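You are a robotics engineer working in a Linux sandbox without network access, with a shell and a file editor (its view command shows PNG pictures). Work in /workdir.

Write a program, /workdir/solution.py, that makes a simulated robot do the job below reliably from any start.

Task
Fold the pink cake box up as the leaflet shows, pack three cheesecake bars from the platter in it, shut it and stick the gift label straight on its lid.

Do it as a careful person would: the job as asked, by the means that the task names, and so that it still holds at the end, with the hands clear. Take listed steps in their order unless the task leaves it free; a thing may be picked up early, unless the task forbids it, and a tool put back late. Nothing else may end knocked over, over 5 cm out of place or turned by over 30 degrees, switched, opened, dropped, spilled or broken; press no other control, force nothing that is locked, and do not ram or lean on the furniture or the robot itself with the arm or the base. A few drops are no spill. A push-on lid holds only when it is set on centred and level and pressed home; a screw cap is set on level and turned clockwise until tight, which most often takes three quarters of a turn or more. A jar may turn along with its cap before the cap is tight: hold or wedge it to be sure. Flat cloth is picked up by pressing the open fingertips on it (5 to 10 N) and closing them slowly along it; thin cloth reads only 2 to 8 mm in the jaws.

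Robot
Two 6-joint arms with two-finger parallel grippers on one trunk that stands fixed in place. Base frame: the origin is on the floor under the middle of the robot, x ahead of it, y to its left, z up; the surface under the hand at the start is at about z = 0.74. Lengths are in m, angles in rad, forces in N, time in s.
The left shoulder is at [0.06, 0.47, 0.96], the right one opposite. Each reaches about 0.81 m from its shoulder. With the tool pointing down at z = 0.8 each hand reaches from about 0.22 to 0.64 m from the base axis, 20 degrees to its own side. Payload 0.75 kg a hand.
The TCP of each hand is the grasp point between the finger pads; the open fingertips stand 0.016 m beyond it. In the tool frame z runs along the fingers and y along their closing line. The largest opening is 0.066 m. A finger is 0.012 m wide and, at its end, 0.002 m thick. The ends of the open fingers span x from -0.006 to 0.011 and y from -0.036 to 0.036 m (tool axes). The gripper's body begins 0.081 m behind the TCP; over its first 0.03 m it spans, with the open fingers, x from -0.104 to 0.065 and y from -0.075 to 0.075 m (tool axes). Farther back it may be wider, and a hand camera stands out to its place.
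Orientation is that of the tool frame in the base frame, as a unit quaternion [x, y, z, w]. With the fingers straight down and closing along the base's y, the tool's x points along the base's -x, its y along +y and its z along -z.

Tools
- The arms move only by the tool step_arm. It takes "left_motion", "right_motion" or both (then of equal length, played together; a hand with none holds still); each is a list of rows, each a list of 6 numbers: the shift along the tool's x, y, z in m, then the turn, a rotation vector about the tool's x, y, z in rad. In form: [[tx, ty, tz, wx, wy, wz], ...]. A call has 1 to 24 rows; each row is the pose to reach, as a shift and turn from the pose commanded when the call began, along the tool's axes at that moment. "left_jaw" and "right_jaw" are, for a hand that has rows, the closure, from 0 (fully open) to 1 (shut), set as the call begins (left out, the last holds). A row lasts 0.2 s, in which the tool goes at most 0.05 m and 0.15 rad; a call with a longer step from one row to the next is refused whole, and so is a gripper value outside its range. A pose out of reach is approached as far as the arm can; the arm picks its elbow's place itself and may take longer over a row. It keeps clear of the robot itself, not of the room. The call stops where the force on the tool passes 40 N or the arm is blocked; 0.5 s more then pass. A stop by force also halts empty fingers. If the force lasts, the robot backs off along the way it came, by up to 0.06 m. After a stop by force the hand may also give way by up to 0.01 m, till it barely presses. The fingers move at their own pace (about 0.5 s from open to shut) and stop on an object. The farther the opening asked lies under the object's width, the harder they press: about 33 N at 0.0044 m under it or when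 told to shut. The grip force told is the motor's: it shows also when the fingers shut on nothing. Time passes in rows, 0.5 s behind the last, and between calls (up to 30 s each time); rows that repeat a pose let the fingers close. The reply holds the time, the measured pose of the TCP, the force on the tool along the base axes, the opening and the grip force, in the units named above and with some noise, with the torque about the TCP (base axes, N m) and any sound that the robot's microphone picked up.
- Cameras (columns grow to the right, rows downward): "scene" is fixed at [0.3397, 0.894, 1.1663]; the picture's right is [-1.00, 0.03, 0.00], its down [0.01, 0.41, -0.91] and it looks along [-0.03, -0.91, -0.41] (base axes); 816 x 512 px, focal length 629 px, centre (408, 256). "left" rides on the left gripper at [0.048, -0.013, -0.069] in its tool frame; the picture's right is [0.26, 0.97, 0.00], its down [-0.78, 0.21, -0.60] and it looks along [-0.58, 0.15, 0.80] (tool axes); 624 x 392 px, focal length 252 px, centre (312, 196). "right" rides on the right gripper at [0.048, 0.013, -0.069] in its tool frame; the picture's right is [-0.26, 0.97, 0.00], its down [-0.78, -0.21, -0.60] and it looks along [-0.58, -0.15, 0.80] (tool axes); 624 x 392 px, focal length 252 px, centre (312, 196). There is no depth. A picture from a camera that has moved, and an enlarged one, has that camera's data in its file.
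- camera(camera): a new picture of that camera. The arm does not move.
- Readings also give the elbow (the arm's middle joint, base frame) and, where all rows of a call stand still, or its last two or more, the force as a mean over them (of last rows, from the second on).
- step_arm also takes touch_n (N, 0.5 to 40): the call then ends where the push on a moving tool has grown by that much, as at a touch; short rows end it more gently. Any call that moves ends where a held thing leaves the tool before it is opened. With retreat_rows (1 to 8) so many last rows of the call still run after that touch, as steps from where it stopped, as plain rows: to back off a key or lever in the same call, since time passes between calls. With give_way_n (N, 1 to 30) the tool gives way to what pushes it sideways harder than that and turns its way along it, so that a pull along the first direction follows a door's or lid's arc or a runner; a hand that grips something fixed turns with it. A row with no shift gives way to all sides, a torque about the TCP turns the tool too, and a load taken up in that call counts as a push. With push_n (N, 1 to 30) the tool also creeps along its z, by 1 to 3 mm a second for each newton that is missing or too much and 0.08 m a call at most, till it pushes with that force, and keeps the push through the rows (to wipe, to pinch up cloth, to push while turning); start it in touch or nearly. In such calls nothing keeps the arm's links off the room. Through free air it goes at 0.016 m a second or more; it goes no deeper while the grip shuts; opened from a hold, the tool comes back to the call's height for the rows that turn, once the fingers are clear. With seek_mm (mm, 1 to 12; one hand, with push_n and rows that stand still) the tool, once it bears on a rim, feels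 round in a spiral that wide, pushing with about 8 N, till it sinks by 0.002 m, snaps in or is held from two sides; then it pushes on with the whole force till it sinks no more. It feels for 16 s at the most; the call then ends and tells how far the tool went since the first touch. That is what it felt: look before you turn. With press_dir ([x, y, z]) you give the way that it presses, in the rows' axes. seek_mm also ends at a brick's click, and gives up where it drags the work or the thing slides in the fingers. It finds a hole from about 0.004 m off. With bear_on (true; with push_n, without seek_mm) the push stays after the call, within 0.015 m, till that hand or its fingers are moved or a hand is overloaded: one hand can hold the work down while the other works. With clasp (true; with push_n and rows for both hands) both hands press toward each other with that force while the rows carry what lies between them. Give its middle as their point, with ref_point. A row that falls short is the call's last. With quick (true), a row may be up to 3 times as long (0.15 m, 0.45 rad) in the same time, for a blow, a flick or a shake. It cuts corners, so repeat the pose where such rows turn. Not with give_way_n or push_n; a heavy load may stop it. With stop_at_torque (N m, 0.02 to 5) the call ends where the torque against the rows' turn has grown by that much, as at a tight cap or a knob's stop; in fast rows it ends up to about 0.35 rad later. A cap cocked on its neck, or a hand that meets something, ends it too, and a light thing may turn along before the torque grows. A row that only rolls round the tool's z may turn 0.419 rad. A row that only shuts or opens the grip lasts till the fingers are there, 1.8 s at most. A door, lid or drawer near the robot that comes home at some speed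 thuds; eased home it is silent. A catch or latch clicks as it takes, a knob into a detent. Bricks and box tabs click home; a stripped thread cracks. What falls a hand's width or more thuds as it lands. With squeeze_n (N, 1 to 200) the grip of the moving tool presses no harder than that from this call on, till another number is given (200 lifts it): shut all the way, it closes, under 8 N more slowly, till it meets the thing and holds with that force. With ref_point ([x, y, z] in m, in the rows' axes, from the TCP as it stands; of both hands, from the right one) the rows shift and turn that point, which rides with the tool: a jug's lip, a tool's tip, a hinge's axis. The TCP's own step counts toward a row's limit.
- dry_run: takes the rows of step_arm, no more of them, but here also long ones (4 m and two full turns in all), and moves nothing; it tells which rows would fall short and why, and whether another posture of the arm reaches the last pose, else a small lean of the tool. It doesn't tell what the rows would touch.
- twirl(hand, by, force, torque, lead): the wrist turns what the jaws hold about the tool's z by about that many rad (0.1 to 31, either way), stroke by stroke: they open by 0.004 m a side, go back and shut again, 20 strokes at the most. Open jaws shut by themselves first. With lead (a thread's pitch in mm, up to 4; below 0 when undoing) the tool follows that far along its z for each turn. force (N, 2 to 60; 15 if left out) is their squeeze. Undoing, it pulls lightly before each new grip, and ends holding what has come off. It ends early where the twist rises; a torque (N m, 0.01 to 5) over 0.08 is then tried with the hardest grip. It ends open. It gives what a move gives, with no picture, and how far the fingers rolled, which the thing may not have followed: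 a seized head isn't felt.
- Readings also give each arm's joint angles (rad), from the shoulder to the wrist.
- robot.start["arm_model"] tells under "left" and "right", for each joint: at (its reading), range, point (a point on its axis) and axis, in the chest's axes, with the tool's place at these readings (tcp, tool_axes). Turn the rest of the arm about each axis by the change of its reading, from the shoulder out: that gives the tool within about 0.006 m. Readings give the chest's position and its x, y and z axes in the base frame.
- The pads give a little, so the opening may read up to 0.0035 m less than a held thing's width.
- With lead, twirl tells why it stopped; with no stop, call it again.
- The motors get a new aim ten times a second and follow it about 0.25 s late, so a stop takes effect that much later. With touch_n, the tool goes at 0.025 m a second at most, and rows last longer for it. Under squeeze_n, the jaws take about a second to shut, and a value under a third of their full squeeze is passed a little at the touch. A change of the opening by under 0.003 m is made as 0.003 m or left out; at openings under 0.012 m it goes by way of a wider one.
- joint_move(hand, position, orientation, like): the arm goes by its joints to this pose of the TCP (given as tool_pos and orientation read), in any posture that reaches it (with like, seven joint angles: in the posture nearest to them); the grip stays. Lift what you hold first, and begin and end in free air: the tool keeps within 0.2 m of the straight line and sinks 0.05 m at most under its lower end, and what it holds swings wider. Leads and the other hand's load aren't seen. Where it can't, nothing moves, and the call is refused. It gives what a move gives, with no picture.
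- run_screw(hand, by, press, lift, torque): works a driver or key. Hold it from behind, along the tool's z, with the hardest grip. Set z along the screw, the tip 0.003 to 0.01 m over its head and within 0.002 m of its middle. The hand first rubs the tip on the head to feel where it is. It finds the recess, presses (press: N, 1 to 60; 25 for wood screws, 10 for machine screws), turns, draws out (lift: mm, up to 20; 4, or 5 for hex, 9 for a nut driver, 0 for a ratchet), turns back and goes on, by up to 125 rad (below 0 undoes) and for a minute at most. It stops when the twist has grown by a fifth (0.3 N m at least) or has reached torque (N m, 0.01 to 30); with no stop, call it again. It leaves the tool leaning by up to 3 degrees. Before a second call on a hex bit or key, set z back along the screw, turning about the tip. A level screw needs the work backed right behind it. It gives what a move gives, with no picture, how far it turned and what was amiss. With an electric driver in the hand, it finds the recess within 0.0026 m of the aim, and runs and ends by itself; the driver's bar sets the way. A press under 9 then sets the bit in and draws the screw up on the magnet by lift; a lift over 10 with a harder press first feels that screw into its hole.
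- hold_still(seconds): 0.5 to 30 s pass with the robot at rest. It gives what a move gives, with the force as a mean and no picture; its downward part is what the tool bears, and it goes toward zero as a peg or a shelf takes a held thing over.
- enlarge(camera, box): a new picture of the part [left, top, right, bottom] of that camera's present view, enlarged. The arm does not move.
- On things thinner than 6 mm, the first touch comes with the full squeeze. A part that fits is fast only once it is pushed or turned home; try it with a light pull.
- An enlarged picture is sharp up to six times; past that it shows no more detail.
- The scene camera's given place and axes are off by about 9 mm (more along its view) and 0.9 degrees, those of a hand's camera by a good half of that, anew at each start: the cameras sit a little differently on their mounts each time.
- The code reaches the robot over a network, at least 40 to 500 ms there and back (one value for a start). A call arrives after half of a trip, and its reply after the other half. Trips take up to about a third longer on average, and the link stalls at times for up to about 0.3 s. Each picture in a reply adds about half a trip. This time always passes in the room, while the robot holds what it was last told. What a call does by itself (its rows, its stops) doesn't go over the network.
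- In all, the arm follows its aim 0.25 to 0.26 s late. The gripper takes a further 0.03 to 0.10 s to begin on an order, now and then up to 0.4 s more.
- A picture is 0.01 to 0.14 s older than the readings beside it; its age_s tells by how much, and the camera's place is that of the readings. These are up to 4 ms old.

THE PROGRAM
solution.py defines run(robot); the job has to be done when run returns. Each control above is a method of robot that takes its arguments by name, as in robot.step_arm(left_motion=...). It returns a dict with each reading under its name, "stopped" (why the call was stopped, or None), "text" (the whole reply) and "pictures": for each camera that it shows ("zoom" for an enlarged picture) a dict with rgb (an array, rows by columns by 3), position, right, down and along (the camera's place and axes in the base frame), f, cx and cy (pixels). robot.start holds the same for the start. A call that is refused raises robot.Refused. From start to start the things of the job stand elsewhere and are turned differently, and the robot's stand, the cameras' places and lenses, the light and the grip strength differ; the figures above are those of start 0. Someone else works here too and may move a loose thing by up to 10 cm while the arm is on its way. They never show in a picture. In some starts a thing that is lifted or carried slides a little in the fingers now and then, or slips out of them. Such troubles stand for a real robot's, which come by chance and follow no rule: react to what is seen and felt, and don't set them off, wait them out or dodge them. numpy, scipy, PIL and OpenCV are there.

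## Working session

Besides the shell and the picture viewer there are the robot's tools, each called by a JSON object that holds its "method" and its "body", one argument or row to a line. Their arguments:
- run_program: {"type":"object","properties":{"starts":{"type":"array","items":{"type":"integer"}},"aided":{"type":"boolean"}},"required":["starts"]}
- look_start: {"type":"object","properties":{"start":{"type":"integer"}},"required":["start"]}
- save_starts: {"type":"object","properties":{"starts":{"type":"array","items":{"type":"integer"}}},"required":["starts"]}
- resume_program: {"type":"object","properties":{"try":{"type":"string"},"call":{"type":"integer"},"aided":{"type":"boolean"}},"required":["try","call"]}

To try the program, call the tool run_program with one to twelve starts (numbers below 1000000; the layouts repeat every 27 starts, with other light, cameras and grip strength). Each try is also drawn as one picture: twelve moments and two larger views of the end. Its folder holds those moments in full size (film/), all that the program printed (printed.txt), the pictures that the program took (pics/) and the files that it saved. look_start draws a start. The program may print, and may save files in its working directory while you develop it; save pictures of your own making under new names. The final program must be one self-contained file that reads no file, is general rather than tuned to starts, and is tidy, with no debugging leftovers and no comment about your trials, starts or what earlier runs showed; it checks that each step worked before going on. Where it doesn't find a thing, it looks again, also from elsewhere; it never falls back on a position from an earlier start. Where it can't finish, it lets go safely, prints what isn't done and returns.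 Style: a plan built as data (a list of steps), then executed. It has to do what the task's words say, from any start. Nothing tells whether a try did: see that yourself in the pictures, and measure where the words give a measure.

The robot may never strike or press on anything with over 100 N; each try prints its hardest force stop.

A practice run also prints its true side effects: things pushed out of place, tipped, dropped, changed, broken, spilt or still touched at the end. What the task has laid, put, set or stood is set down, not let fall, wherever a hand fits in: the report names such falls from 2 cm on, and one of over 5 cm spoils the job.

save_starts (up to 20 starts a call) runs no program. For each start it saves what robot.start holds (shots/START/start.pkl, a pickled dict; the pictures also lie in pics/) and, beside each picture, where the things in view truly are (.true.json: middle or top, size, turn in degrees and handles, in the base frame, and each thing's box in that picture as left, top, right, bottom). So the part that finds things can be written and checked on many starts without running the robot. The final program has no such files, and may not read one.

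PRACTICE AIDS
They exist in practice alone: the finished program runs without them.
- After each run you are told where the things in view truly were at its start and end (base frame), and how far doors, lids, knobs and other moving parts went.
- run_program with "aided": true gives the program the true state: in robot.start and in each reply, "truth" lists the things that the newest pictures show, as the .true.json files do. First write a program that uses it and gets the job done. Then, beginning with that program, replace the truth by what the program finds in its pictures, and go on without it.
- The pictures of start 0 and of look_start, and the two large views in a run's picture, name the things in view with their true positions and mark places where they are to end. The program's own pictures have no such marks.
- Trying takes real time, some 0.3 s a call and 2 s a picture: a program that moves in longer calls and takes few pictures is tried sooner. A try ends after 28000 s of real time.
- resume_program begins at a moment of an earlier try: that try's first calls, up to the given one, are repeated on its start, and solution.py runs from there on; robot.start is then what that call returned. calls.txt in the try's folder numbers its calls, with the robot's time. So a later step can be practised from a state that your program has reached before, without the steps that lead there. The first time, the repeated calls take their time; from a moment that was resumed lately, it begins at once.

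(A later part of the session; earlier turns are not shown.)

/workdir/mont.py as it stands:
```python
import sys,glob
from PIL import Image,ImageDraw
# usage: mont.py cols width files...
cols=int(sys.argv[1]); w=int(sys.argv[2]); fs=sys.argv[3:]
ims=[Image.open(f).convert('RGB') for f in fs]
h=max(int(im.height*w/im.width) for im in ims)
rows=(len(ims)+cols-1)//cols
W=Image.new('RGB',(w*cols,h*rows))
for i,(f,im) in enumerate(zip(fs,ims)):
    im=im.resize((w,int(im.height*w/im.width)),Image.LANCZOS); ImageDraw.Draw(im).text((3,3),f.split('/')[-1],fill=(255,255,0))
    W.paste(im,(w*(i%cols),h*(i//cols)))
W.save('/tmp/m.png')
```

```bash
cd /workdir && cat src/d_sight.py src/f_room.py
```

```text
def disc(size):
    return cv2.getStructuringElement(cv2.MORPH_ELLIPSE, (size, size))


def opened(mask, size):
    return cv2.morphologyEx(mask.astype(np.uint8), cv2.MORPH_OPEN, disc(size))


def sample(image, pixels):
    """Interpolated values of an image at pixels in an array of rows and columns; nought outside it."""
    return cv2.remap(image.astype(np.float32, copy=False), pixels.astype(np.float32), None, cv2.INTER_LINEAR)


class Camera:
    """A camera with the error of its mount (m, degrees) and the colour that the table has in it."""

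    def __init__(self, name, arm=None):
        self.name, self.arm = name, arm
        self.mount, self.white = np.zeros(6), None

    def spread(self):
        """How far the mount and the joint readings may be off."""
        return np.r_[np.array([5, 5, 8]) * MM, [0.7] * 3, [1.8] * 6 * bool(self.arm)]

    def errors(self):
        return np.r_[self.mount, np.degrees(self.arm.offset) if self.arm else []]

    def correct(self, step):
        self.mount = self.mount + step[:6]
        if self.arm:
            self.arm.offset = self.arm.offset + np.radians(step[6:])


class View:
    """One picture, with its pixels sorted by colour."""

    def __init__(self, camera, picture, q=None):
        self.camera, self.q = camera, q
        self.told = pose(picture['position'], Rotation.from_matrix(
            np.array([picture['right'], picture['down'], picture['along']]).T).as_matrix())
        self.f, self.centre = picture['f'], np.array([picture['cx'], picture['cy']]) - 0.5
        self.update()
        rgb = cv2.GaussianBlur(picture['rgb'].astype(np.float32), (0, 0), 0.7) + 2
        self.shape = rgb.shape[:2]
        if camera.white is None:
            grey = rgb[(np.abs(np.log(rgb / rgb[..., 1:2])).max(2) < 0.14) & (rgb[..., 1] > 90)]
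            camera.white = np.median(grey[grey[:, 1] >= np.median(grey[:, 1])], axis=0)
        self.rgb = rgb / camera.white
        r, g, b = self.rgb.transpose(2, 0, 1)
        redness, blueness = np.log(r / g), np.log(b / g)
        self.blush, self.light, self.whiteness = r - g, r, np.minimum(g, b)
        self.dark = cv2.dilate(opened((r < 0.4) & (redness < 0.36), 5), disc(5))
        self.pink = opened((redness > 0.17) & (redness < 0.85) & (blueness > -0.02) & (r > 0.2), 3) & (1 - self.dark)
        self.red = opened(redness > 0.85, 2)
        self.clear = (1 - self.dark) & (1 - self.pink)
        around = cv2.morphologyEx(np.clip(redness, 0, 0.6), cv2.MORPH_CLOSE, disc(9))
        amid_pink = cv2.morphologyEx(self.pink, cv2.MORPH_CLOSE, disc(7)) & (1 - self.dark)
        self.cuts = cv2.GaussianBlur(amid_pink * np.clip((around - redness) / (around + 0.05) - 0.1, 0, 0.4), (0, 0), 1)
        self.evidence = cv2.resize(self.pink.astype(np.float32) - self.clear, None, fx=0.25, fy=0.25, interpolation=cv2.INTER_AREA)

    def update(self):
        """Work out the camera's true pose."""
        camera = self.camera
        self.pose = self.told @ pose(camera.mount[:3], turn(np.radians(camera.mount[3:])))
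        if camera.arm:
            chain = camera.arm.chain
            self.pose = chain.fk(self.q + camera.arm.offset) @ inv(chain.fk(self.q)) @ self.pose
        self.eye = self.pose[:3, 3]

    def twists(self):
        """How the camera moves with each of its errors."""
        lines = [np.r_[0, 0, 0, axis] for axis in self.pose[:3, :3].T] + [twist(self.eye, axis) for axis in self.pose[:3, :3].T]
        if self.camera.arm:
            T, J = self.camera.arm.chain.forward(self.q + self.camera.arm.offset)
            lines += [np.radians(np.r_[j[3:], j[:3] + np.cross(T[:3, 3], j[3:])]) for j in J.T]
        return np.array(lines)

    def project(self, points):
        local = (points - self.eye) @ self.pose[:3, :3]
        return self.centre + self.f * local[..., :2] / np.maximum(local[..., 2:], 0.01)

    def ground(self, pixels, height):
        """Where pixels lie if they are at this height."""
        rays = np.c_[(np.asarray(pixels) - self.centre) / self.f, np.ones(len(pixels))] @ self.pose[:3, :3].T
        return self.eye + rays * (height - self.eye[2]) / np.minimum(rays[:, 2:], -1e-3)

    def facing(self, edges):
        """The edge points, taken to the side of the card that the camera sees."""
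        points, _, normals = edges
        return points + normals * CARD / 2 * MM * np.sign(((self.eye - points) * normals).sum(1, keepdims=True))

    def silhouette(self, points, scale=1):
        mask = np.zeros((self.shape[0] // scale, self.shape[1] // scale), np.uint8)
        pixels = np.clip((self.project(points) + 0.5) / scale - 0.5, -2000, 2000)
        for panel in np.split(np.round(pixels * 8).astype(np.int32), np.flatnonzero(np.diff(OWNER)) + 1):
            cv2.fillPoly(mask, [panel], 1, shift=3)
        return mask

    def overlap(self, points):
        """The pink that a box's silhouette covers, less the background that it covers."""
        return float((self.silhouette(points, 4) * self.evidence).sum())

    def support(self, box):
        """How well a box covers the pink, and how well its edges lie on the pale cuts that show amid the pink."""
        points, drawn = box.edges()[0], np.zeros(self.shape, np.uint8)
        seen = points[CUT][~box.hidden(points[CUT], self.eye)]
        columns, rows = np.clip(np.round(self.project(seen)), 0, np.array(self.shape[::-1]) - 1).astype(int).T
        drawn[rows, columns] = 1
        return self.overlap(points) + 2 * float(np.vdot(self.cuts, cv2.dilate(drawn, disc(5))))

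    def borders(self, edges, reach):
        """Seek the pink's border across the silhouette. Gives the edge points that have one, their pixels on
        it and its outward normals, and how many points were sought."""
        points = self.facing(edges)
        mask, pixels = self.silhouette(points), self.project(points)
        normals = (self.project(points + edges[1] * MM) - pixels)[:, ::-1] * (1, -1)
        normals /= norm(normals, axis=1, keepdims=True) + 1e-9
        across = lambda image, t: sample(image, pixels[:, None] + normals[:, None] * np.array(t)[:, None])
        covered = across(mask, [-3, -2, 2, 3])
        normals *= np.sign(covered @ (1, 1, -1, -1))[:, None]
        in_sight = across(1 - self.dark, [-4, 0, 4]).min(1) > 0.9
        sought = in_sight & (np.abs(covered @ (1, 1, -1, -1)) > 1.5)
        t = np.arange(-reach, reach + 0.1, 0.5)
        fall = across(self.blush, t - 1) - across(self.blush, t + 1)
        fits = (across(self.pink, t - 3) > 0.5) & (across(self.clear, t + 3) > 0.5) & (fall > 0.04)
        worth = fall * fits * np.exp(-(t / reach) ** 2)
        best = worth.argmax(1)[:, None]
        weight = np.maximum(fall - 0.6 * np.take_along_axis(fall, best, 1), 0) * (np.abs(t - t[best]) <= 2)
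        shift = (weight @ t) / (weight.sum(1) + 1e-9)
        found = np.flatnonzero(sought & (worth.max(1) > 0))
        return found, (pixels + normals * shift[:, None])[found], normals[found], int(sought.sum())

    def misfit(self, edges, found, pixels, normals):
        """How far the borders lie outside the edges (pixels), and how that shrinks with a twist of the edges."""
        points = self.facing(edges)[found]
        local = (points - self.eye) @ self.pose[:3, :3]
        slope = np.c_[normals, -(normals * local[:, :2]).sum(1) / local[:, 2]] * self.f / local[:, 2:] @ self.pose[:3, :3].T
        return ((pixels - self.project(points)) * normals).sum(1), np.c_[np.cross(points, slope), slope]


def climb(box, views, steps):
    """Shift and turn a box for as long as it covers more pink; gives the score too."""
    local = apply(inv(box.frame), box.edges()[0])
    score = lambda trial: sum(view.overlap(apply(trial.frame, local)) for view in views)
    best = score(box)
    for step in steps:
        moves = np.vstack([np.eye(3), -np.eye(3)]) * (step * MM, step * MM, step / 2.5)
        for _ in range(12):
            before = best
            for move in moves:
                trial = box.changed(move)
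                value = score(trial)
                if value > best:
                    box, best = trial, value
            if best == before:
                break
    return best, box


def fit(box, views, spread, reaches, cameras=(), first=None, trust=0.5):
    """Fit a box to the pink's borders, within the spread of its place and angles. The given cameras are
    corrected along with it; `first` has a box for each view to seek the first borders from.
    Gives the box, the spread that is left and the share of its silhouette that lies on a border."""
    size = len(spread)
    starts = dict(zip(cameras, np.cumsum([size] + [len(camera.spread()) for camera in cameras])))
    spread, moved = np.concatenate([spread] + [camera.spread() for camera in cameras]), np.zeros(size)
    for reach in reaches:
        borders = [view.borders(guess.edges(), reach) for view, guess in zip(views, first or [box] * len(views))]
        for scale in (30, 10, 4, 2) if first else (reach / 2, reach / 4):
            H = np.diag(spread ** -2.0)
            pull = -H @ np.concatenate([moved] + [camera.errors() for camera in cameras])
            edges, twists, hits = box.edges(), box.twists(), 0
            for view, (found, pixels, normals, _) in zip(views, borders):
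                miss, slopes = view.misfit(edges, found, pixels, normals)
                J = np.zeros((len(found), len(spread)))
                J[:, :size] = (slopes @ twists.T * np.c_[np.ones((len(found), 3)), CARRIES[OWNER[found]]])[:, :size]
                if view.camera in starts:
                    J[:, starts[view.camera]:][:, :len(view.camera.spread())] = -slopes @ view.twists().T
                weight = trust / (1 + (miss / scale) ** 2)
                H, pull, hits = H + J.T * weight @ J, pull + J.T @ (weight * miss), hits + (np.abs(miss) < 2).sum()
            step = np.linalg.solve(H, pull)
            box, moved = box.changed(step[:size]), moved + step[:size]
            for camera, start in starts.items():
                camera.correct(step[start:start + len(camera.spread())])
            for view in views if cameras else ():
                view.update()
        first = None
    return box, np.sqrt(np.diag(inv(H)))[:size], hits / max(1, sum(border[3] for border in borders))


def measure(guess, views, watched, shifts):
    """The box near a guess, with the watched creases at whatever angles the views support best.
    Gives that support, the box, and the share of its silhouette that lies on a border."""
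    support = lambda box: sum(view.support(box) for view in views)
    spread = lambda free: [0.03, 0.03, 10] + [free if name in watched else 3 for name in CREASES]
    box = max((climb(guess.changed(shift), views, (20, 8, 4)) for shift in shifts), key=lambda result: result[0])[1]
    box = fit(box, views, spread(12), (12, 8, 5), trust=0.08)[0]
    for name in watched:
        trials = [box] + [box.folded({name: angle}) for angle in range(-20, 97, 4)]
        box = max(trials, key=lambda trial: support(trial) - 0.15 * abs(trial.angles[name] - guess.angles[name]))
    box, _, share = fit(box, views, spread(5), (5, 3), trust=0.08)
    return support(box), box, share


def find_blank(views):
    """The flat blank, wherever it lies and however it is turned."""
    xy = np.mgrid[0.1:0.62:0.01, -0.35:0.45:0.01].transpose(1, 2, 0)
    spots = np.dstack([xy, np.full(xy.shape[:2], TABLE)])
    votes = sum(sample(view.pink, view.project(spots)) - sample(view.clear, view.project(spots)) for view in views)
    if (votes > 0).sum() < 100:
        raise Trouble('the blank is not in sight')
    x, y = np.median(xy[votes > 0], axis=0)
    seeds = [Box(x + 0.05 * sind(yaw), y - 0.05 * cosd(yaw), yaw) for yaw in range(-180, 180, 30)]
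    return max((climb(seed, views, (24, 10)) for seed in seeds), key=lambda result: result[0])[1]


def calibrate(views):
    """Find the blank and, from its outline in all views, the errors of the cameras and of the joint readings."""
    box = find_blank(views[::3])
    first = [fit(climb(box, [view], (10, 4))[1], [view], [0.02, 0.02, 5], (10, 6))[0] for view in views]
    cameras = list(dict.fromkeys(view.camera for view in views))
    return fit(box, views, [0.1, 0.1, 20], (8, 8, 5, 3, 3), cameras, first)


class Room:
    """What stands round the box, as upright blocks: a frame, half the length and width, and two heights."""

    def __init__(self):
        self.blocks = {'robot': [(np.eye(4), (0.165, 1), 0.02, 0.125), (np.eye(4), (0.085, 1), -1, 1)]}

    def note_leaflet(self, foot):
        self.blocks['leaflet'] = [(foot @ pose([0.2, 0, 0]), (0.2, 0.3), -1, 0.1)]

    def note_label(self, label):
        self.blocks['feeder'] = [(label @ pose([0, 0.038, 0]), (0.06, 0.06), -1, 0.085), (label, LABEL / 2 * MM, 0.06, 0.085)]

    def note_bars(self, bars):
        self.blocks['platter'] = [(bar, (0.058, 0.045), -1, 0.045) for bar in bars]

    def clearance(self, points):
        """The least level distance from the blocks of each set of points."""
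        gaps, height = [], points[..., 2] - TABLE
        for frame, half, low, high in sum(self.blocks.values(), []):
            x, y = np.moveaxis(np.abs((points[..., :2] - frame[:2, 3]) @ frame[:2, :2]) - half, -1, 0)
            gap = np.hypot(np.maximum(x, 0), np.maximum(y, 0)) + np.minimum(np.maximum(x, y), 0)
            gaps.append(np.where((height > low) & (height < high), gap, 1).min(-1))
        return np.min(gaps, axis=0)

    def station(self, box, need):
        """Where the box is best put for a step, or None if it stands well enough."""
        places = np.stack(np.meshgrid(*map(np.linspace, need.low, need.high, (13, 15, 9))), -1).reshape(-1, 3)
        places = np.vstack([places, [*box.place[:2], -90 + wrap(box.place[2] + 90)]])
        gaps = np.minimum(self.clearance(placed(np.vstack([bulk(box), np.array(need.hands) * MM]), places)), 0.02)
        best = (gaps + 3 * np.minimum(gaps - 0.005, 0) - 0.12 * norm((places - need.best) * LEVER, axis=1))[:-1].argmax()
        within = (np.abs(places[-1] - np.clip(places[-1], need.low, need.high)) < (0.007, 0.007, 2)).all()
        return None if within and gaps[-1] > min(gaps[best] - 0.006, 0.008) else places[best]

    def route(self, box, goal):
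        """Frames that lead the box to a place, turning it the way round that keeps it the clearest."""
        side = np.arange(-12, 13) * 0.01
        offsets = np.stack(np.meshgrid(side, side, [0], indexing='ij'), -1)[:, :, 0]
        gaps = self.clearance(plane(slice(-0.2, 1, 0.005), slice(-0.8, 0.8, 0.005), TABLE)[:, :, None])
        points, sweep, routes = bulk(box), wrap(goal[2] - box.place[2]), []
        for sweep in [sweep] + [sweep - 360 * np.sign(sweep)] * int(abs(sweep) > 100):
            end = np.r_[goal[:2], box.place[2] + sweep]
            line = np.linspace(box.place, end, 3 + int(norm((end - box.place) * LEVER) / 0.012))
            totals = [1e9 * norm(offsets, axis=2)]
            for place in line[1:]:
                cells = (placed(points, place + offsets.reshape(-1, 3))[..., 1::-1] + (0.8, 0.2)) / 0.005
                crowding = np.maximum(0.02 - sample(gaps, cells).min(1), 0).reshape(totals[0].shape)
                totals.append(minimum_filter(totals[-1], 3) + 1 + (crowding / 0.003) ** 2 + (norm(offsets, axis=2) / 0.05) ** 2)
            way = [offsets[12, 12]]
            for total in totals[-2::-1]:
                near = np.abs(offsets - way[0]).max(2) < 0.015
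                way.insert(0, offsets[near][total[near].argmin()])
            way[1:-1] = gaussian_filter1d(np.array(way), 1, axis=0)[1:-1]
            routes.append((totals[-1][12, 12], line + way))
        return [Box(*place).frame for place in min(routes, key=lambda route: route[0])[1]]

    def grips(self, box, route):
        """Two spots on the flat card by which the left and the right hand can drag it farthest along a route,
        and the number of the route's frames that they are good for."""
        spots = flat_spots(box)
        tips = np.array([apply(frame, spots) for frame in route])
        x, y = tips[..., 0], tips[..., 1]
        free = (self.clearance(tips[:, :, None] + UPRIGHT_HAND) > 0.012) & (x > 0.27)
        left, right = (free & (np.hypot(x - 0.06, y + s * 0.47) < 0.58) for s in (-1, 1))
        apart = y[:, :, None] - y[:, None]
        count = np.logical_and.accumulate(left[:, :, None] & right[:, None] & (apart > 0.18)).sum(0)
        worth = count + np.minimum(apart[0], 0.3) - 0.5 * norm(spots[:, None] + spots[None], axis=2)
        pair = np.unravel_index(worth.argmax(), worth.shape)
        return spots[list(pair)] / MM, count[pair]


LEVER = np.array([1, 1, 0.003])  # metres that the box's rim goes with each of x, y and yaw
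UPRIGHT_HAND = np.array([(x, y * s, z) for x, y, z in ((-25, 30, 40), (25, 30, 40), (-26, 75, 78), (22, 75, 78), (-77, 25, 78),
                                                       (104, 21, 101)) for s in (-1, 1)]) * MM


def placed(points, places):
    """Points of the box, for the box at each of these places."""
    x, y, yaw = np.moveaxis(places, -1, 0)[..., None]
    u, v, w = points.T
    return np.stack(np.broadcast_arrays(x + u * cosd(yaw) - v * sind(yaw), y + u * sind(yaw) + v * cosd(yaw), TABLE + w), -1)


def bulk(box):
    """Points on the edges of the box as it is folded, in its own frame."""
    return apply(inv(box.frame), box.edges()[0][::4])


def flat_spots(box):
    """Spots well within the panels that lie on the table, and away from those that are raised."""
    frames, edges = box.frames(), apply(inv(box.frame), box.edges()[0])
    mask = np.zeros((600, 600), np.uint8)
    for name, panel in PANELS.items():
        if frames[name][2, 2] > cosd(10):
            cv2.fillPoly(mask, [np.round(panel[3]).astype(np.int32) + 300], 1)
    inner = cv2.erode(cv2.dilate(mask, disc(5)), disc(45))
    spots = np.array([(x, y, 0) for x in range(-195, 196, 15) for y in range(-90, 271, 15) if inner[y + 300, x + 300]]) * MM
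    raised = edges[edges[:, 2] > 0.012]
    return spots[(norm(spots[:, None, :2] - raised[:, :2], axis=2) > 0.025 + 0.8 * raised[:, 2]).all(1)]
```

```bash
cd /workdir && ls dev; ls runs/094_start28 | head -30; ls runs/094_start28/pics | head -40; head -c 900 runs/094_start28/calls.txt; grep -h 'BARS' runs/09[14]_start*/log.txt | awk 'length>150' | head -40 | cut -c1-220
```

```text
arm.py
ba.py
cal.py
col.py
exp.py
exp1.py
exp2.py
exp3.py
exp_aided_v1.py
fake.py
fr.py
fr2.py
fr3.py
fr4.py
fr5.py
gl.py
kin.py
looks.py
mos.py
outl.py
plot.py
post.py
rect.py
rect2.py
sub.py
survey_exp.py
tcal.py
top.py
tthings.py
calls.txt
film
film.png
log.txt
look0033.pkl
look0064.pkl
look0087.pkl
look0108.pkl
look0129.pkl
look0162.pkl
look0190.pkl
look0211.pkl
look0232.pkl
look0253.pkl
look0275.pkl
look0329.pkl
look0359.pkl
look0400.pkl
look0429.pkl
look0455.pkl
look0496.pkl
look0519.pkl
look0547.pkl
look0575.pkl
look0601.pkl
look0631.pkl
look0669.pkl
look0699.pkl
look0739.pkl
look0765.pkl
000_left.json
000_left.png
000_right.json
000_right.png
000_scene.json
000_scene.png
004_left.json
004_left.png
005_right.json
005_right.png
008_left.json
008_left.png
009_right.json
009_right.png
011_left.json
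011_left.png
012_right.json
012_right.png
015_left.json
015_left.png
016_right.json
016_right.png
018_left.json
018_left.png
019_right.json
019_right.png
022_left.json
022_left.png
023_right.json
023_right.png
025_left.json
025_left.png
026_right.json
026_right.png
027_scene.json
027_scene.png
030_left.json
030_left.png
032_right.json
032_right.png
1 1.0 s joint_move
2 1.9 s joint_move
3 4.2 s step_arm
4 4.4 s camera
5 4.9 s camera
6 7.0 s step_arm
7 7.2 s camera
8 7.6 s camera
9 9.4 s step_arm
10 9.7 s camera
11 10.1 s camera
12 12.7 s step_arm
13 13.0 s camera
14 13.4 s camera
15 15.6 s step_arm
16 15.8 s camera
17 16.2 s camera
18 18.5 s step_arm
19 18.7 s camera
20 19.1 s camera
21 22.6 s step_arm
22 22.9 s camera
23 23.3 s camera
24 23.7 s camera
25 31.6 s step_arm
26 31.8 s camera
27 36.5 s step_arm
28 36.7 s camera
29 40.5 s step_arm
30 42.9 s step_arm
31 43.2 s camera
32 43.6 s camera
33 44.0 s camera
34 45.7 s hold_still
35 51.9 s step_arm
36 52.1 s camera
37 52.5 s camera
38 54.1 s step_arm
39 55.1 s step_arm
40 56.2 s step_arm
41 57.1 s step_arm
42 58.3 s step_arm
43 63.4 s step_arm
44 64.8 s step_arm
45 65.7 s step_arm
46 66.7 s step_arm
47 67.6 s step_arm
48 68.7 s step_arm
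49 70.4 s step_arm
50 71.9 s step_arm
51 73.6BARS [(array([0.275, 0.422]), 58), (array([0.34 , 0.378]), 54), (array([0.404, 0.335]), 59)] [([0.346, 0.375, 0.758], 53.0), ([0.282, 0.42, 0.758], 57.0), ([0.41, 0.33, 0.758], 58.0)]
BARS [(array([0.635, 0.354]), 89), (array([0.559, 0.36 ]), 84), (array([0.482, 0.366]), 88)] [([0.54, 0.376, 0.758], 85.0), ([0.462, 0.379, 0.758], 89.0), ([0.618, 0.372, 0.758], 90.0)]
BARS [(array([0.405, 0.446]), 163), (array([0.352, 0.3  ]), 162), (array([0.379, 0.373]), 158)] [([0.347, 0.299, 0.758], 162.0), ([0.4, 0.446, 0.758], 163.0), ([0.373, 0.372, 0.758], 158.0)]
BARS [(array([0.31 , 0.395]), 156), (array([0.377, 0.535]), 158), (array([0.344, 0.465]), 152)] [([0.376, 0.536, 0.758], 158.0), ([0.343, 0.466, 0.758], 153.0), ([0.31, 0.395, 0.758], 157.0)]
BARS [(array([0.311, 0.395]), 157), (array([0.377, 0.536]), 158), (array([0.344, 0.465]), 152)] [([0.376, 0.536, 0.758], 158.0), ([0.343, 0.466, 0.758], 153.0), ([0.31, 0.395, 0.758], 157.0)]
BARS [(array([0.378, 0.535]), 158), (array([0.345, 0.466]), 152)] [([0.341, 0.03, 0.755], -1.0), ([0.343, 0.466, 0.758], 153.0), ([0.376, 0.536, 0.758], 158.0)]
BARS [(array([0.283, 0.427]), 136), (array([0.398, 0.532]), 134), (array([0.341, 0.48 ]), 130)] [([0.336, 0.481, 0.758], -50.0), ([0.278, 0.428, 0.758], -45.0), ([0.394, 0.533, 0.758], -46.0)]
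BARS [(array([0.44 , 0.442]), 24), (array([0.468, 0.37 ]), 20), (array([0.497, 0.297]), 25)] [([0.464, 0.372, 0.758], 20.0), ([0.493, 0.299, 0.758], 25.0), ([0.436, 0.444, 0.758], 24.0)]
BARS [(array([0.44 , 0.442]), 24), (array([0.469, 0.37 ]), 20), (array([0.497, 0.297]), 25)] [([0.464, 0.372, 0.758], 20.0), ([0.493, 0.299, 0.758], 25.0), ([0.436, 0.444, 0.758], 24.0)]
BARS [(array([0.44 , 0.442]), 24), (array([0.469, 0.37 ]), 20)] [([0.345, 0.033, 0.755], -3.0), ([0.464, 0.372, 0.758], 20.0), ([0.436, 0.444, 0.758], 24.0)]
BARS [(array([0.643, 0.396]), 115), (array([0.572, 0.366]), 111), (array([0.501, 0.335]), 116)] [([0.64, 0.398, 0.758], -65.0), ([0.568, 0.367, 0.758], -69.0), ([0.496, 0.337, 0.758], -64.0)]
BARS [(array([0.643, 0.396]), 115), (array([0.572, 0.366]), 111), (array([0.501, 0.336]), 117)] [([0.64, 0.398, 0.758], -65.0), ([0.568, 0.367, 0.758], -69.0), ([0.496, 0.337, 0.758], -64.0)]
BARS [(array([0.643, 0.396]), 115), (array([0.572, 0.366]), 111)] [([0.349, 0.034, 0.755], 178.0), ([0.568, 0.367, 0.758], -69.0), ([0.64, 0.398, 0.758], -65.0)]
BARS [(array([0.628, 0.379]), 115), (array([0.556, 0.351]), 110), (array([0.484, 0.321]), 114)] [([0.48, 0.327, 0.758], 114.0), ([0.624, 0.387, 0.758], 115.0), ([0.552, 0.357, 0.758], 110.0)]
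BARS [(array([0.59 , 0.361]), 112), (array([0.661, 0.393]), 118), (array([0.519, 0.329]), 118)] [([0.658, 0.396, 0.758], 118.0), ([0.516, 0.332, 0.758], 117.0), ([0.587, 0.364, 0.758], 113.0)]
BARS [(array([0.66 , 0.394]), 118), (array([0.59 , 0.361]), 112), (array([0.518, 0.328]), 116)] [([0.658, 0.396, 0.758], 118.0), ([0.516, 0.332, 0.758], 117.0), ([0.587, 0.364, 0.758], 113.0)]
BARS [(array([0.59 , 0.361]), 112), (array([0.661, 0.393]), 118)] [([0.345, 0.03, 0.755], 2.0), ([0.658, 0.396, 0.758], 118.0), ([0.587, 0.364, 0.758], 113.0)]
BARS [(array([0.408, 0.536]), 149), (array([0.37 , 0.468]), 152), (array([0.446, 0.604]), 154)] [([0.443, 0.608, 0.758], 154.0), ([0.368, 0.471, 0.758], 153.0), ([0.406, 0.54, 0.758], 149.0)]
BARS [(array([0.408, 0.536]), 149), (array([0.37 , 0.468]), 152), (array([0.446, 0.604]), 154)] [([0.443, 0.608, 0.758], 154.0), ([0.368, 0.471, 0.758], 153.0), ([0.406, 0.54, 0.758], 149.0)]
BARS [(array([0.408, 0.536]), 149), (array([0.446, 0.604]), 154)] [([0.337, 0.046, 0.755], -1.0), ([0.443, 0.608, 0.758], 154.0), ([0.406, 0.54, 0.758], 149.0)]
BARS [(array([0.464, 0.433]), 138), (array([0.409, 0.378]), 132), (array([0.353, 0.323]), 136)] [([0.457, 0.436, 0.758], 138.0), ([0.347, 0.326, 0.758], 137.0), ([0.402, 0.381, 0.758], 133.0)]
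BARS [(array([0.464, 0.433]), 138), (array([0.409, 0.378]), 132), (array([0.354, 0.324]), 136)] [([0.457, 0.436, 0.758], 138.0), ([0.347, 0.326, 0.758], 137.0), ([0.402, 0.381, 0.758], 133.0)]
BARS [(array([0.463, 0.433]), 138), (array([0.408, 0.378]), 132)] [([0.345, 0.021, 0.755], 0.0), ([0.457, 0.436, 0.758], 138.0), ([0.402, 0.381, 0.758], 133.0)]
BARS [(array([0.385, 0.388]), 14), (array([0.365, 0.463]), 18), (array([0.406, 0.313]), 18)] [([0.357, 0.469, 0.758], 18.0), ([0.401, 0.319, 0.758], 19.0), ([0.379, 0.394, 0.758], 14.0)]
BARS [(array([0.364, 0.463]), 18), (array([0.385, 0.388]), 14), (array([0.406, 0.313]), 18)] [([0.357, 0.469, 0.758], 18.0), ([0.401, 0.319, 0.758], 19.0), ([0.379, 0.394, 0.758], 14.0)]
BARS [(array([0.385, 0.388]), 14), (array([0.365, 0.463]), 18)] [([0.345, 0.034, 0.755], 1.0), ([0.379, 0.394, 0.758], 14.0), ([0.357, 0.469, 0.758], 18.0)]
BARS [(array([0.275, 0.422]), 58), (array([0.34 , 0.378]), 54), (array([0.403, 0.335]), 59)] [([0.346, 0.375, 0.758], 53.0), ([0.282, 0.42, 0.758], 57.0), ([0.41, 0.33, 0.758], 58.0)]
BARS [(array([0.275, 0.421]), 57), (array([0.34 , 0.378]), 54), (array([0.404, 0.335]), 59)] [([0.346, 0.375, 0.758], 53.0), ([0.282, 0.42, 0.758], 57.0), ([0.41, 0.33, 0.758], 58.0)]
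BARS [(array([0.275, 0.422]), 58), (array([0.34 , 0.378]), 54)] [([0.347, 0.046, 0.755], -3.0), ([0.282, 0.42, 0.758], 57.0), ([0.346, 0.375, 0.758], 53.0)]
BARS [(array([0.552, 0.36 ]), 84), (array([0.63 , 0.354]), 90), (array([0.474, 0.366]), 88)] [([0.54, 0.376, 0.758], 85.0), ([0.462, 0.379, 0.758], 89.0), ([0.618, 0.372, 0.758], 90.0)]
BARS [(array([0.404, 0.446]), 163), (array([0.352, 0.3  ]), 162), (array([0.379, 0.373]), 158)] [([0.347, 0.299, 0.758], 162.0), ([0.4, 0.446, 0.758], 163.0), ([0.373, 0.372, 0.758], 158.0)]
BARS [(array([0.404, 0.446]), 163), (array([0.352, 0.3  ]), 162), (array([0.378, 0.373]), 158)] [([0.347, 0.299, 0.758], 162.0), ([0.4, 0.446, 0.758], 163.0), ([0.373, 0.372, 0.758], 158.0)]
BARS [(array([0.405, 0.446]), 163), (array([0.378, 0.373]), 158)] [([0.333, 0.005, 0.755], 2.0), ([0.4, 0.446, 0.758], 163.0), ([0.373, 0.372, 0.758], 158.0)]
BARS [(array([0.282, 0.428]), 136), (array([0.398, 0.532]), 134), (array([0.34, 0.48]), 130)] [([0.336, 0.481, 0.758], -50.0), ([0.278, 0.428, 0.758], -45.0), ([0.394, 0.533, 0.758], -46.0)]
BARS [(array([0.628, 0.379]), 115), (array([0.556, 0.35 ]), 110), (array([0.483, 0.321]), 114)] [([0.48, 0.327, 0.758], 114.0), ([0.624, 0.387, 0.758], 115.0), ([0.552, 0.357, 0.758], 110.0)]
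BARS [(array([0.555, 0.351]), 110), (array([0.627, 0.379]), 115), (array([0.483, 0.321]), 114)] [([0.48, 0.327, 0.758], 114.0), ([0.624, 0.387, 0.758], 115.0), ([0.552, 0.357, 0.758], 110.0)]
BARS [(array([0.555, 0.351]), 110), (array([0.627, 0.379]), 115)] [([0.35, 0.037, 0.755], -1.0), ([0.624, 0.387, 0.758], 115.0), ([0.552, 0.357, 0.758], 110.0)]
BARS [(array([0.463, 0.433]), 138), (array([0.408, 0.378]), 132), (array([0.353, 0.323]), 136)] [([0.457, 0.436, 0.758], 138.0), ([0.347, 0.326, 0.758], 137.0), ([0.402, 0.381, 0.758], 133.0)]
BARS [(array([0.464, 0.433]), 138), (array([0.409, 0.378]), 132), (array([0.353, 0.323]), 136)] [([0.457, 0.436, 0.758], 138.0), ([0.347, 0.326, 0.758], 137.0), ([0.402, 0.381, 0.758], 133.0)]
BARS [(array([0.464, 0.433]), 138), (array([0.408, 0.378]), 132)] [([0.359, 0.015, 0.755], 0.0), ([0.457, 0.436, 0.758], 138.0), ([0.402, 0.381, 0.758], 133.0)]
```

```bash
cd /workdir && cat dev/tcal.py dev/fake.py | head -80; cat runs/094_start28/pics/004_left.json; python3 mont.py 4 480 $(ls runs/094_start28/pics/0[0-2]*_left.png | tail -n +2) runs/094_start28/pics/027_scene.png
```

```text
import sys,pickle,time,glob,numpy as np,cv2
exec(''.join(open(f'/workdir/src/{n}.py').read() for n in('a_kin','b_arm','c_model','d_sight','e_things')))
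np.set_printoptions(precision=2,suppress=True,linewidth=200)
def load(f):
    st,log=pickle.load(open(f,'rb'))
    cams={n:Camera(n,Arm(n,st)) for n in('left','right')}; cams['scene']=Camera('scene')
    views=[View(cams[n],p,q) for n,q,raw,p,t in log]
    return st,log,cams,views
def loadcal(f):
    st,log,cams,views=load(f); place,err=pickle.load(open(f.replace('log.pkl','cal.pkl'),'rb'))
    for n,c in cams.items(): c.correct(err[n])
    for v in views: v.update()
    return st,log,cams,views,Box(*place)
def draw(view,box,reach=3):
    im=np.clip(view.rgb*190,0,255).astype(np.uint8).copy(); e=box.edges()
    for p in view.project(view.facing(e)): cv2.circle(im,tuple(np.clip(p,-3000,3000).round().astype(int).tolist()),0,(0,0,255),-1)
    f,px,n,_=view.borders(e,reach)
    for p in px: cv2.circle(im,tuple(p.round().astype(int).tolist()),1,(0,255,0),-1)
    return im
if __name__=='__main__':
  for f in sys.argv[1:]:
    st,log,cams,views=load(f); t0=time.time()
    box,sd,share=calibrate(views[::-1])
    t=[x for x in (st['truth']['things'] if isinstance(st['truth'],dict) else st['truth']) if x['name']=='pink cake box'][0]
    print(f,'t %.1f'%(time.time()-t0),'box err',(box.place-[*t['centre'][:2],t['yaw']])*[1000,1000,1],sd*[1000,1000,1],round(share,2))
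    for n,c in cams.items(): print('  ',n,c.errors()*np.r_[[1000]*3,[1]*(len(c.errors())-3)],c.white)
    e=box.edges(); print('   rms',np.array([np.median(np.abs(v.misfit(e,*v.borders(e,3)[:3])[0])) for v in views]),[len(v.borders(e,3)[0]) for v in views])
    pickle.dump((box.place,{n:c.errors() for n,c in cams.items()}),open(f.replace('log.pkl','cal.pkl'),'wb'))
"""kinematic stand-in with drawn pictures, to shake out plain errors"""
import os,sys,pickle,numpy as np,cv2,runpy
os.makedirs('/tmp/fake',exist_ok=True); os.chdir('/tmp/fake')
G={'__name__':'sol'}; exec(compile(open('/workdir/solution.py').read().replace('/workdir/ck/','/tmp/fake/'),'/workdir/solution.py','exec'),G); globals().update({k:v for k,v in G.items() if k[0]!='_' and k not in('print',)})
G['STOP']=99; G['PEEK']=[]
st=pickle.load(open('/workdir/shots/5/start.pkl','rb')); st.pop('truth',None)
class Fake:
    Refused=KeyboardInterrupt
    def __init__(s):
        s.start=st; s.arms={n:Arm(n,st) for n in('left','right')}; s.t=0; s.box=Box(*map(float,sys.argv[1:4])); s.w={'left':.066,'right':.066}; s.bars=0
        s.mount={n:inv(s.arms[n].raw)@s.campose(st['pictures'][n]) for n in s.arms}
    def campose(s,p): return pose(p['position'],np.array([p['right'],p['down'],p['along']]).T)
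    def reply(s):
        r={'text':'','stopped':None,'time_s':s.t}
        for n,a in s.arms.items():
            r.update({n+'_tool_pos':a.raw[:3,3],n+'_orientation':Rotation.from_matrix(a.raw[:3,:3]).as_quat(),n+'_joint angles':np.insert(a.q,2,0),n+'_ft_force':np.zeros(3),n+'_ft_torque':np.zeros(3),n+'_gripper_width':s.w[n]})
        return r
    def step_arm(s,**k):
        for n,a in s.arms.items():
            if n+'_motion' in k:
                assert 1<=len(k[n+'_motion'])<=24; T0=a.raw
                for row in k[n+'_motion']: a.raw=T0@pose(row[:3],turn(row[3:])); a.q=a.chain.ik(a.raw,a.q)[0]
                if n+'_jaw' in k:
                    f=sys._getframe(); names=[]
                    while f: names.append(f.f_code.co_name); f=f.f_back
                    s.w[n]=max(0.066*(1-k[n+'_jaw']),{12:.06,4.5:.039}.get(k.get('squeeze_n'),(.008 if 'latch_side' in names else .002) if 'pinch' in names else 0))
        s.t+=0.7+0.2*len(k.get('left_motion') or k['right_motion']); return s.reply()
    def joint_move(s,hand,position,orientation,like):
        a=s.arms[hand]; a.raw=pose(position,Rotation.from_quat(orientation).as_matrix()); a.q=a.chain.ik(a.raw,np.array(like)[JOINTS])[0]; s.t+=1.5; return s.reply()
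    def hold_still(s,seconds): s.t+=seconds; return s.reply()
    def camera(s,camera):
        p=dict(st['pictures'][camera]); T=s.campose(p) if camera=='scene' else s.arms[camera].raw@s.mount[camera]
        im=np.full(p['rgb'].shape,190,np.uint8); fr=s.box.frames()
        def poly(P,col):
            l=apply(inv(T),P)
            if l[:,2].min()>0.02: cv2.fillPoly(im,[np.round((l[:,:2]/l[:,2:]*p['f']+[p['cx']-.5,p['cy']-.5])*16).astype(np.int32)],col,cv2.LINE_AA,4)
        for n,pn in PANELS.items(): poly(apply(fr[n],np.c_[pn[3],np.full(len(pn[3]),2)]*MM),(190,125,140))
        for x in (-45,45,0)[:s.bars]: poly(apply(s.box.frame,np.array([(x+a*19,b*42,28) for a,b in((-1,-1),(1,-1),(1,1),(-1,1))])*MM),(170,30,40))
        p.update(rgb=im,position=T[:3,3],right=T[:3,0],down=T[:3,1],along=T[:3,2]); return {'pictures':{camera:p},'text':''}
F=Fake(); B=[flat(0.45+0.03*i,0.33+0.07*i,TABLE,-25) for i in range(3)]
G['find_bars']=lambda v:B[F.bars:]; G['red_patches']=lambda v:[(b,0) for b in B]; G['find_label']=lambda v:[flat(0.53,-0.33,0.815,-100)]; Job.find_again=lambda j,a,p,f,n:f; G['find_leaflet']=lambda v:flat(0.66,0,TABLE,2)
def wrapskill(step):
    def f(job,*a):
        step.skill(job,*a); F.box=F.box.folded(step.folds); F.bars+=step.title.startswith('pack'); job.labelled|=step.title.startswith('stick'); job.latched|=set(a) if step.title.startswith('latch') else set()
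    return step._replace(skill=f)
G['PLAN'][:]=map(wrapskill,PLAN)
d=Bench.drag
def drag(job,*a,**k): d(job,*a,**k); F.box=Box(*job.box.place,F.box.angles)
Bench.drag=drag
ss=Job.seesaw
def seesaw(job):
    o=View.overlap; View.overlap=lambda s,p:-abs(p[:,2].max()-TABLE-0.342*sind(27)) if sys._getframe(1).f_code.co_name=='<genexpr>' and 'tilt' in sys._getframe(1).f_locals else o(s,p)
{"position": [0.2281, 0.2868, 1.0746], "right": [-0.2515, 0.9664, -0.0533], "down": [0.6351, 0.2064, 0.7443], "along": [0.7303, 0.1533, -0.6656], "f": 252.4, "cx": 312.0, "cy": 196.0, "age_s": 0.044}
```

View /tmp/m.png

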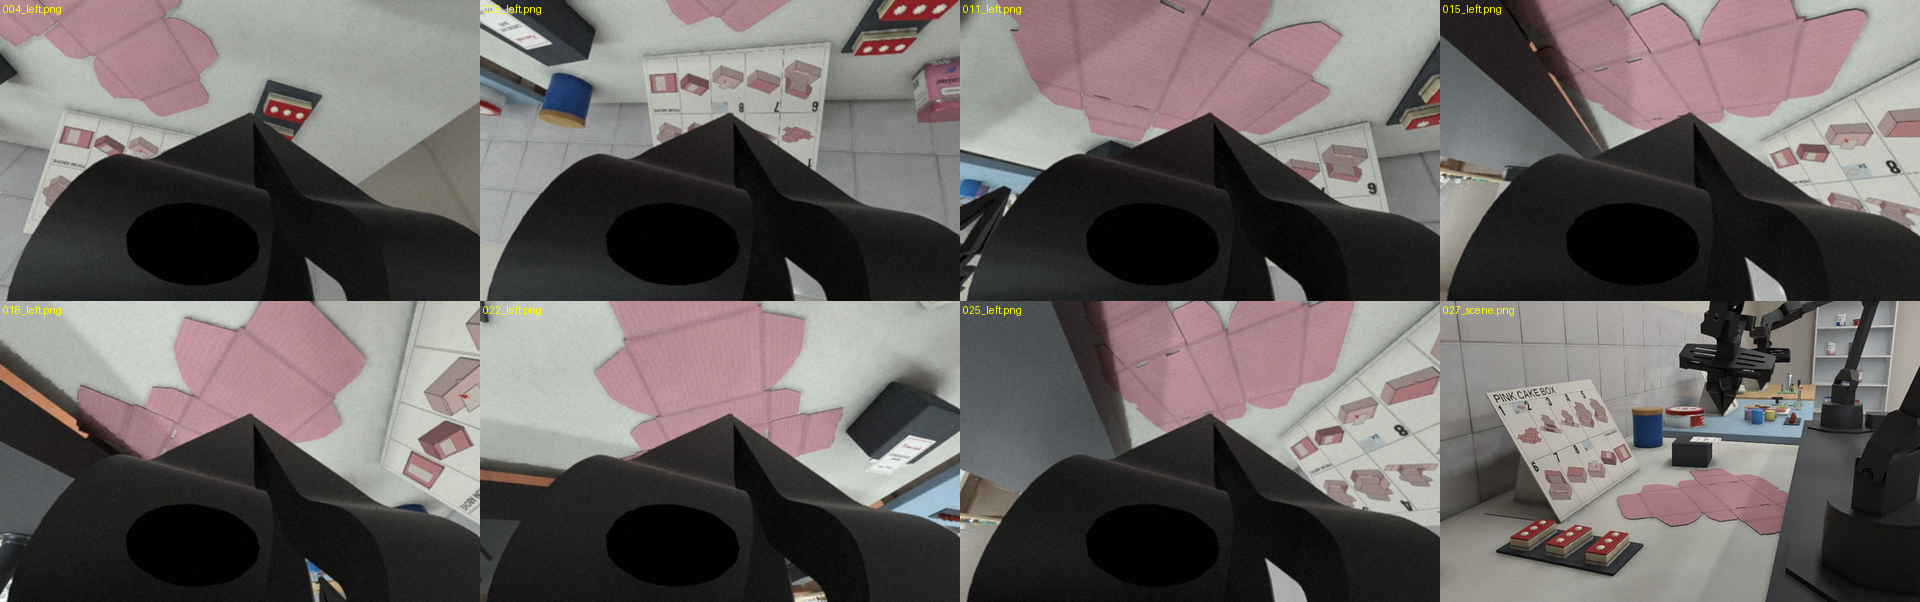

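```bash
cd /workdir && ls shots | tr '\n' ' '; cat src/a_kin.py | sed -n '55,133p'; cat src/e_things.py
```

```text
0 1 10 11 12 13 2 3 4 5 6 7 8 9 

def cosd(a):
    return np.cos(np.radians(a))


def sind(a):
    return np.sin(np.radians(a))


def wrap(degrees, period=360):
    return (degrees + period / 2) % period - period / 2


JOINTS = [0, 1, 3, 4, 5, 6]


class Chain:
    """Kinematics of one arm."""

    def __init__(self, model, chest):
        self.at = np.array(model['at'])[JOINTS]
        self.range = np.array(model['range'])[JOINTS]
        self.points = apply(chest, np.array(model['point'])[JOINTS])
        self.axes = np.array([unit(chest[:3, :3] @ model['axis'][j]) for j in JOINTS])
        R = Rotation.from_matrix(np.array(model['tool_axes']).T).as_matrix()
        self.tool = chest @ pose(model['tcp'], R)

    def forward(self, q):
        """Tool pose and Jacobian."""
        T, points, lines = np.eye(4), [], []
        for p, a, angle in zip(self.points, self.axes, q - self.at):
            points.append(apply(T, p))
            lines.append(T[:3, :3] @ a)
            R = turn(a * angle)
            T = T @ pose(p - R @ p, R)
        T = T @ self.tool
        lines = np.array(lines)
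        return T, np.vstack([np.cross(lines, T[:3, 3] - points).T, lines.T])

    def fk(self, q):
        return self.forward(q)[0]

    def ik(self, goal, q, free=False):
        """Joint angles near q for a pose, and by how much they miss it."""
        for _ in range(40):
            T, J = self.forward(q)
            miss = np.r_[goal[:3, 3] - T[:3, 3], turn_of(goal[:3, :3] @ T[:3, :3].T)]
            if np.abs(miss).max() < 1e-5:
                break
            step = np.linalg.solve(J.T @ J + 1e-5 * np.eye(6), J.T @ miss)
            q = q + step * min(1, 0.4 / np.abs(step).max())
            q = q if free else np.clip(q, *self.range.T)
        return q, norm(miss[:3]) + 0.1 * norm(miss[3:])

    def place(self, point, q):
        """The same wrist angles, with the first three joints set to bring the tool to a point."""
        for _ in range(12):
            T, J = self.forward(q)
            A = J[:3, :3]
            q = q + np.r_[np.linalg.solve(A.T @ A + 1e-3 * np.eye(3), A.T @ (point - T[:3, 3])), 0, 0, 0]
        return np.clip(q, *self.range.T)

    def stages(self, start, q_start, end, q_end):
        """Joint angles that take the tool along a line while the wrist goes evenly from one posture to another."""
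        count = int(np.ceil(max(norm(end - start) / 0.08, np.abs(q_end - q_start)[3:].max() / 0.5) - 1e-6))
        return [self.place(start + t * (end - start), q_start + t * (q_end - q_start)) for t in np.linspace(0, 1, count + 1)[1:]]

    def posture(self, goal, flipped=False):
        """Joint angles for a pose with the elbow up and the wrist bent down, or else turned over."""
        out = goal[:3, 3] - 0.2 * goal[:3, 2] - self.points[1]
        q = np.array([np.arctan2(out[1], out[0]) * self.axes[0, 2], 0.4, 1.2, 0, 1.4, 0])
        T, J = self.forward(q)
        level = turn(np.cross(goal[:3, 2], T[:3, 2])) @ goal[:3, 0]
        q[5] = np.arctan2(level @ T[:3, 1], level @ T[:3, 0]) * (J[3:, 5] @ T[:3, 2])
        q = self.ik(goal, q, free=True)[0]
        if flipped:
            q[3:] = q[3] + np.pi, -q[4], q[5] + np.pi
        return self.ik(goal, np.clip(wrap(q, 2 * np.pi), *self.range.T))


BAR = np.array([86, 40, 25])  # mm
LABEL = np.array([70, 90])
BAR_TOP, FEEDER_TOP = 0.771, 0.815


def flat(x, y, z, yaw):
    return pose([x, y, z], turn(UP * np.radians(yaw)))


def yaw_of(T):
    return np.degrees(np.arctan2(T[1, 0], T[0, 0]))


def plane(x, y, z):
    """A grid of level points, from two slices."""
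    x, y = np.mgrid[x, y]
    return np.dstack([x, y, np.full(x.shape, z)])


def bar_print(x, y):
    """A red top with three dots of cream."""
    return (np.abs(x) < BAR[0] / 2) & (np.abs(y) < BAR[1] / 2) & (np.hypot(np.abs(np.abs(x) - 13.5) - 13.5, y) > 7.5)


def label_print(x, y):
    """A red border, and a red headline toward y."""
    border = np.abs(np.maximum(np.abs(x) - 31, np.abs(y) - 41)) < 1.5
    return 0.6 * border + ((np.abs(x) < 25) & (np.abs(y - 25) < 3.5))


def stuck_print(x, y):
    """The pink lid round the white label."""
    return (np.abs(x) > LABEL[0] / 2) | (np.abs(y) > LABEL[1] / 2)


# How red a thing is from point to point, half its size (mm), the blush that counts as red, the match that will do.
Pattern = namedtuple('Pattern', 'red half full least')
BAR_PATTERN = Pattern(bar_print, (48, 24), 0.25, 0.75)
LABEL_PATTERN = Pattern(label_print, (34, 44), 0.1, 0.72)
STUCK_PATTERN = Pattern(stuck_print, (46, 50), 0.2, 0.72)


def square(half, step):
    return plane(*[slice(-step * round(h / step), step * (round(h / step) + 0.5), step) for h in half], 0)


def peaks(view, pattern, centre, reach, yaws, step):
    """The best matches of a pattern, with their frames, in the plane of a frame and within a reach (mm) of it."""
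    x, y, _ = square(pattern.half, step).transpose(2, 0, 1)
    template = cv2.GaussianBlur(pattern.red(x, y).astype(np.float32), (0, 0), 1.5 / step)
    template = unit(template - template.mean())
    spots, image, found = square(np.add(pattern.half, reach), step), np.clip(view.blush / pattern.full, -0.2, 1), []
    mean = lambda values: cv2.blur(values, template.shape[::-1])
    for yaw in yaws:
        frame = centre @ flat(0, 0, 0, yaw)
        seen = sample(image, view.project(apply(frame, spots * MM)))
        score = cv2.filter2D(seen, -1, template) / np.sqrt((mean(seen ** 2) - mean(seen) ** 2 + 0.005) * template.size)
        score *= np.abs(spots).max(2) <= reach
        best = (score == maximum_filter(score, round(30 / step))) & (score > 0.8 * pattern.least)
        found += [(value, frame @ pose(spot * MM)) for value, spot in zip(score[best], spots[best])]
    return sorted(found, key=lambda peak: -peak[0])


def find(view, pattern, centre, reach, yaws):
    """The frames of the things with this pattern, the best match first."""
    things, tried = [], []
    for _, guess in peaks(view, pattern, centre, reach, yaws, 2.5):
        if not near(guess, tried) and len(tried) < 6:
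            tried.append(guess)
            things += [frame for score, frame in peaks(view, pattern, guess, 4, np.arange(-4, 4.1, 0.5), 0.5)[:1]
                       if score > pattern.least]
    return things


def near(frame, others, distance=0.03):
    return any(norm(frame[:2, 3] - other[:2, 3]) < distance for other in others)


def find_bars(view):
    return find(view, BAR_PATTERN, flat(0.45, 0.35, BAR_TOP, 0), 380, range(0, 180, 6))


def find_label(view):
    return find(view, LABEL_PATTERN, flat(0.45, -0.35, FEEDER_TOP, -90), 300, range(-70, 71, 5))


def find_leaflet(views):
    """A frame on the shadow where the leaflet's stand meets the table, with x pointing away, or None."""
    spots = plane(slice(0.5, 0.86, 0.002), slice(-0.3, 0.3, 0.004), TABLE)
    shade = count = 0
    for view in views:
        pixels = view.project(spots)
        light = cv2.blur(sample(view.light, pixels), (3, 2))
        clear = cv2.erode((sample(view.clear, pixels) > 0.9).astype(np.uint8), np.ones((15, 3)))
        dip = np.minimum(np.roll(light, 6, 0), np.roll(light, -5, 0)) - light
        shade, count = shade + clear * np.clip(dip, -0.05, 0.1), count + clear
    shade = shade / (count + 0.5)
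    rows, columns = np.indices(shade.shape)
    lines = [(sample(shade, np.dstack([columns, rows + slope * spots[..., 1] / 0.002])).mean(1), slope)
             for slope in np.arange(-0.25, 0.25, 0.01)]
    depth, slope = max(lines, key=lambda line: line[0].max())
    return flat(spots[depth.argmax(), 0, 0] - 0.003, 0, TABLE, -np.degrees(np.arctan(slope))) if depth.max() > 0.01 else None
```

{"method": "save_starts", "body": {
  "starts": [28]
}}

```text
shots/28: start.pkl, pics/000_scene.true.json, pics/000_right.true.json, pics/000_left.true.json
```

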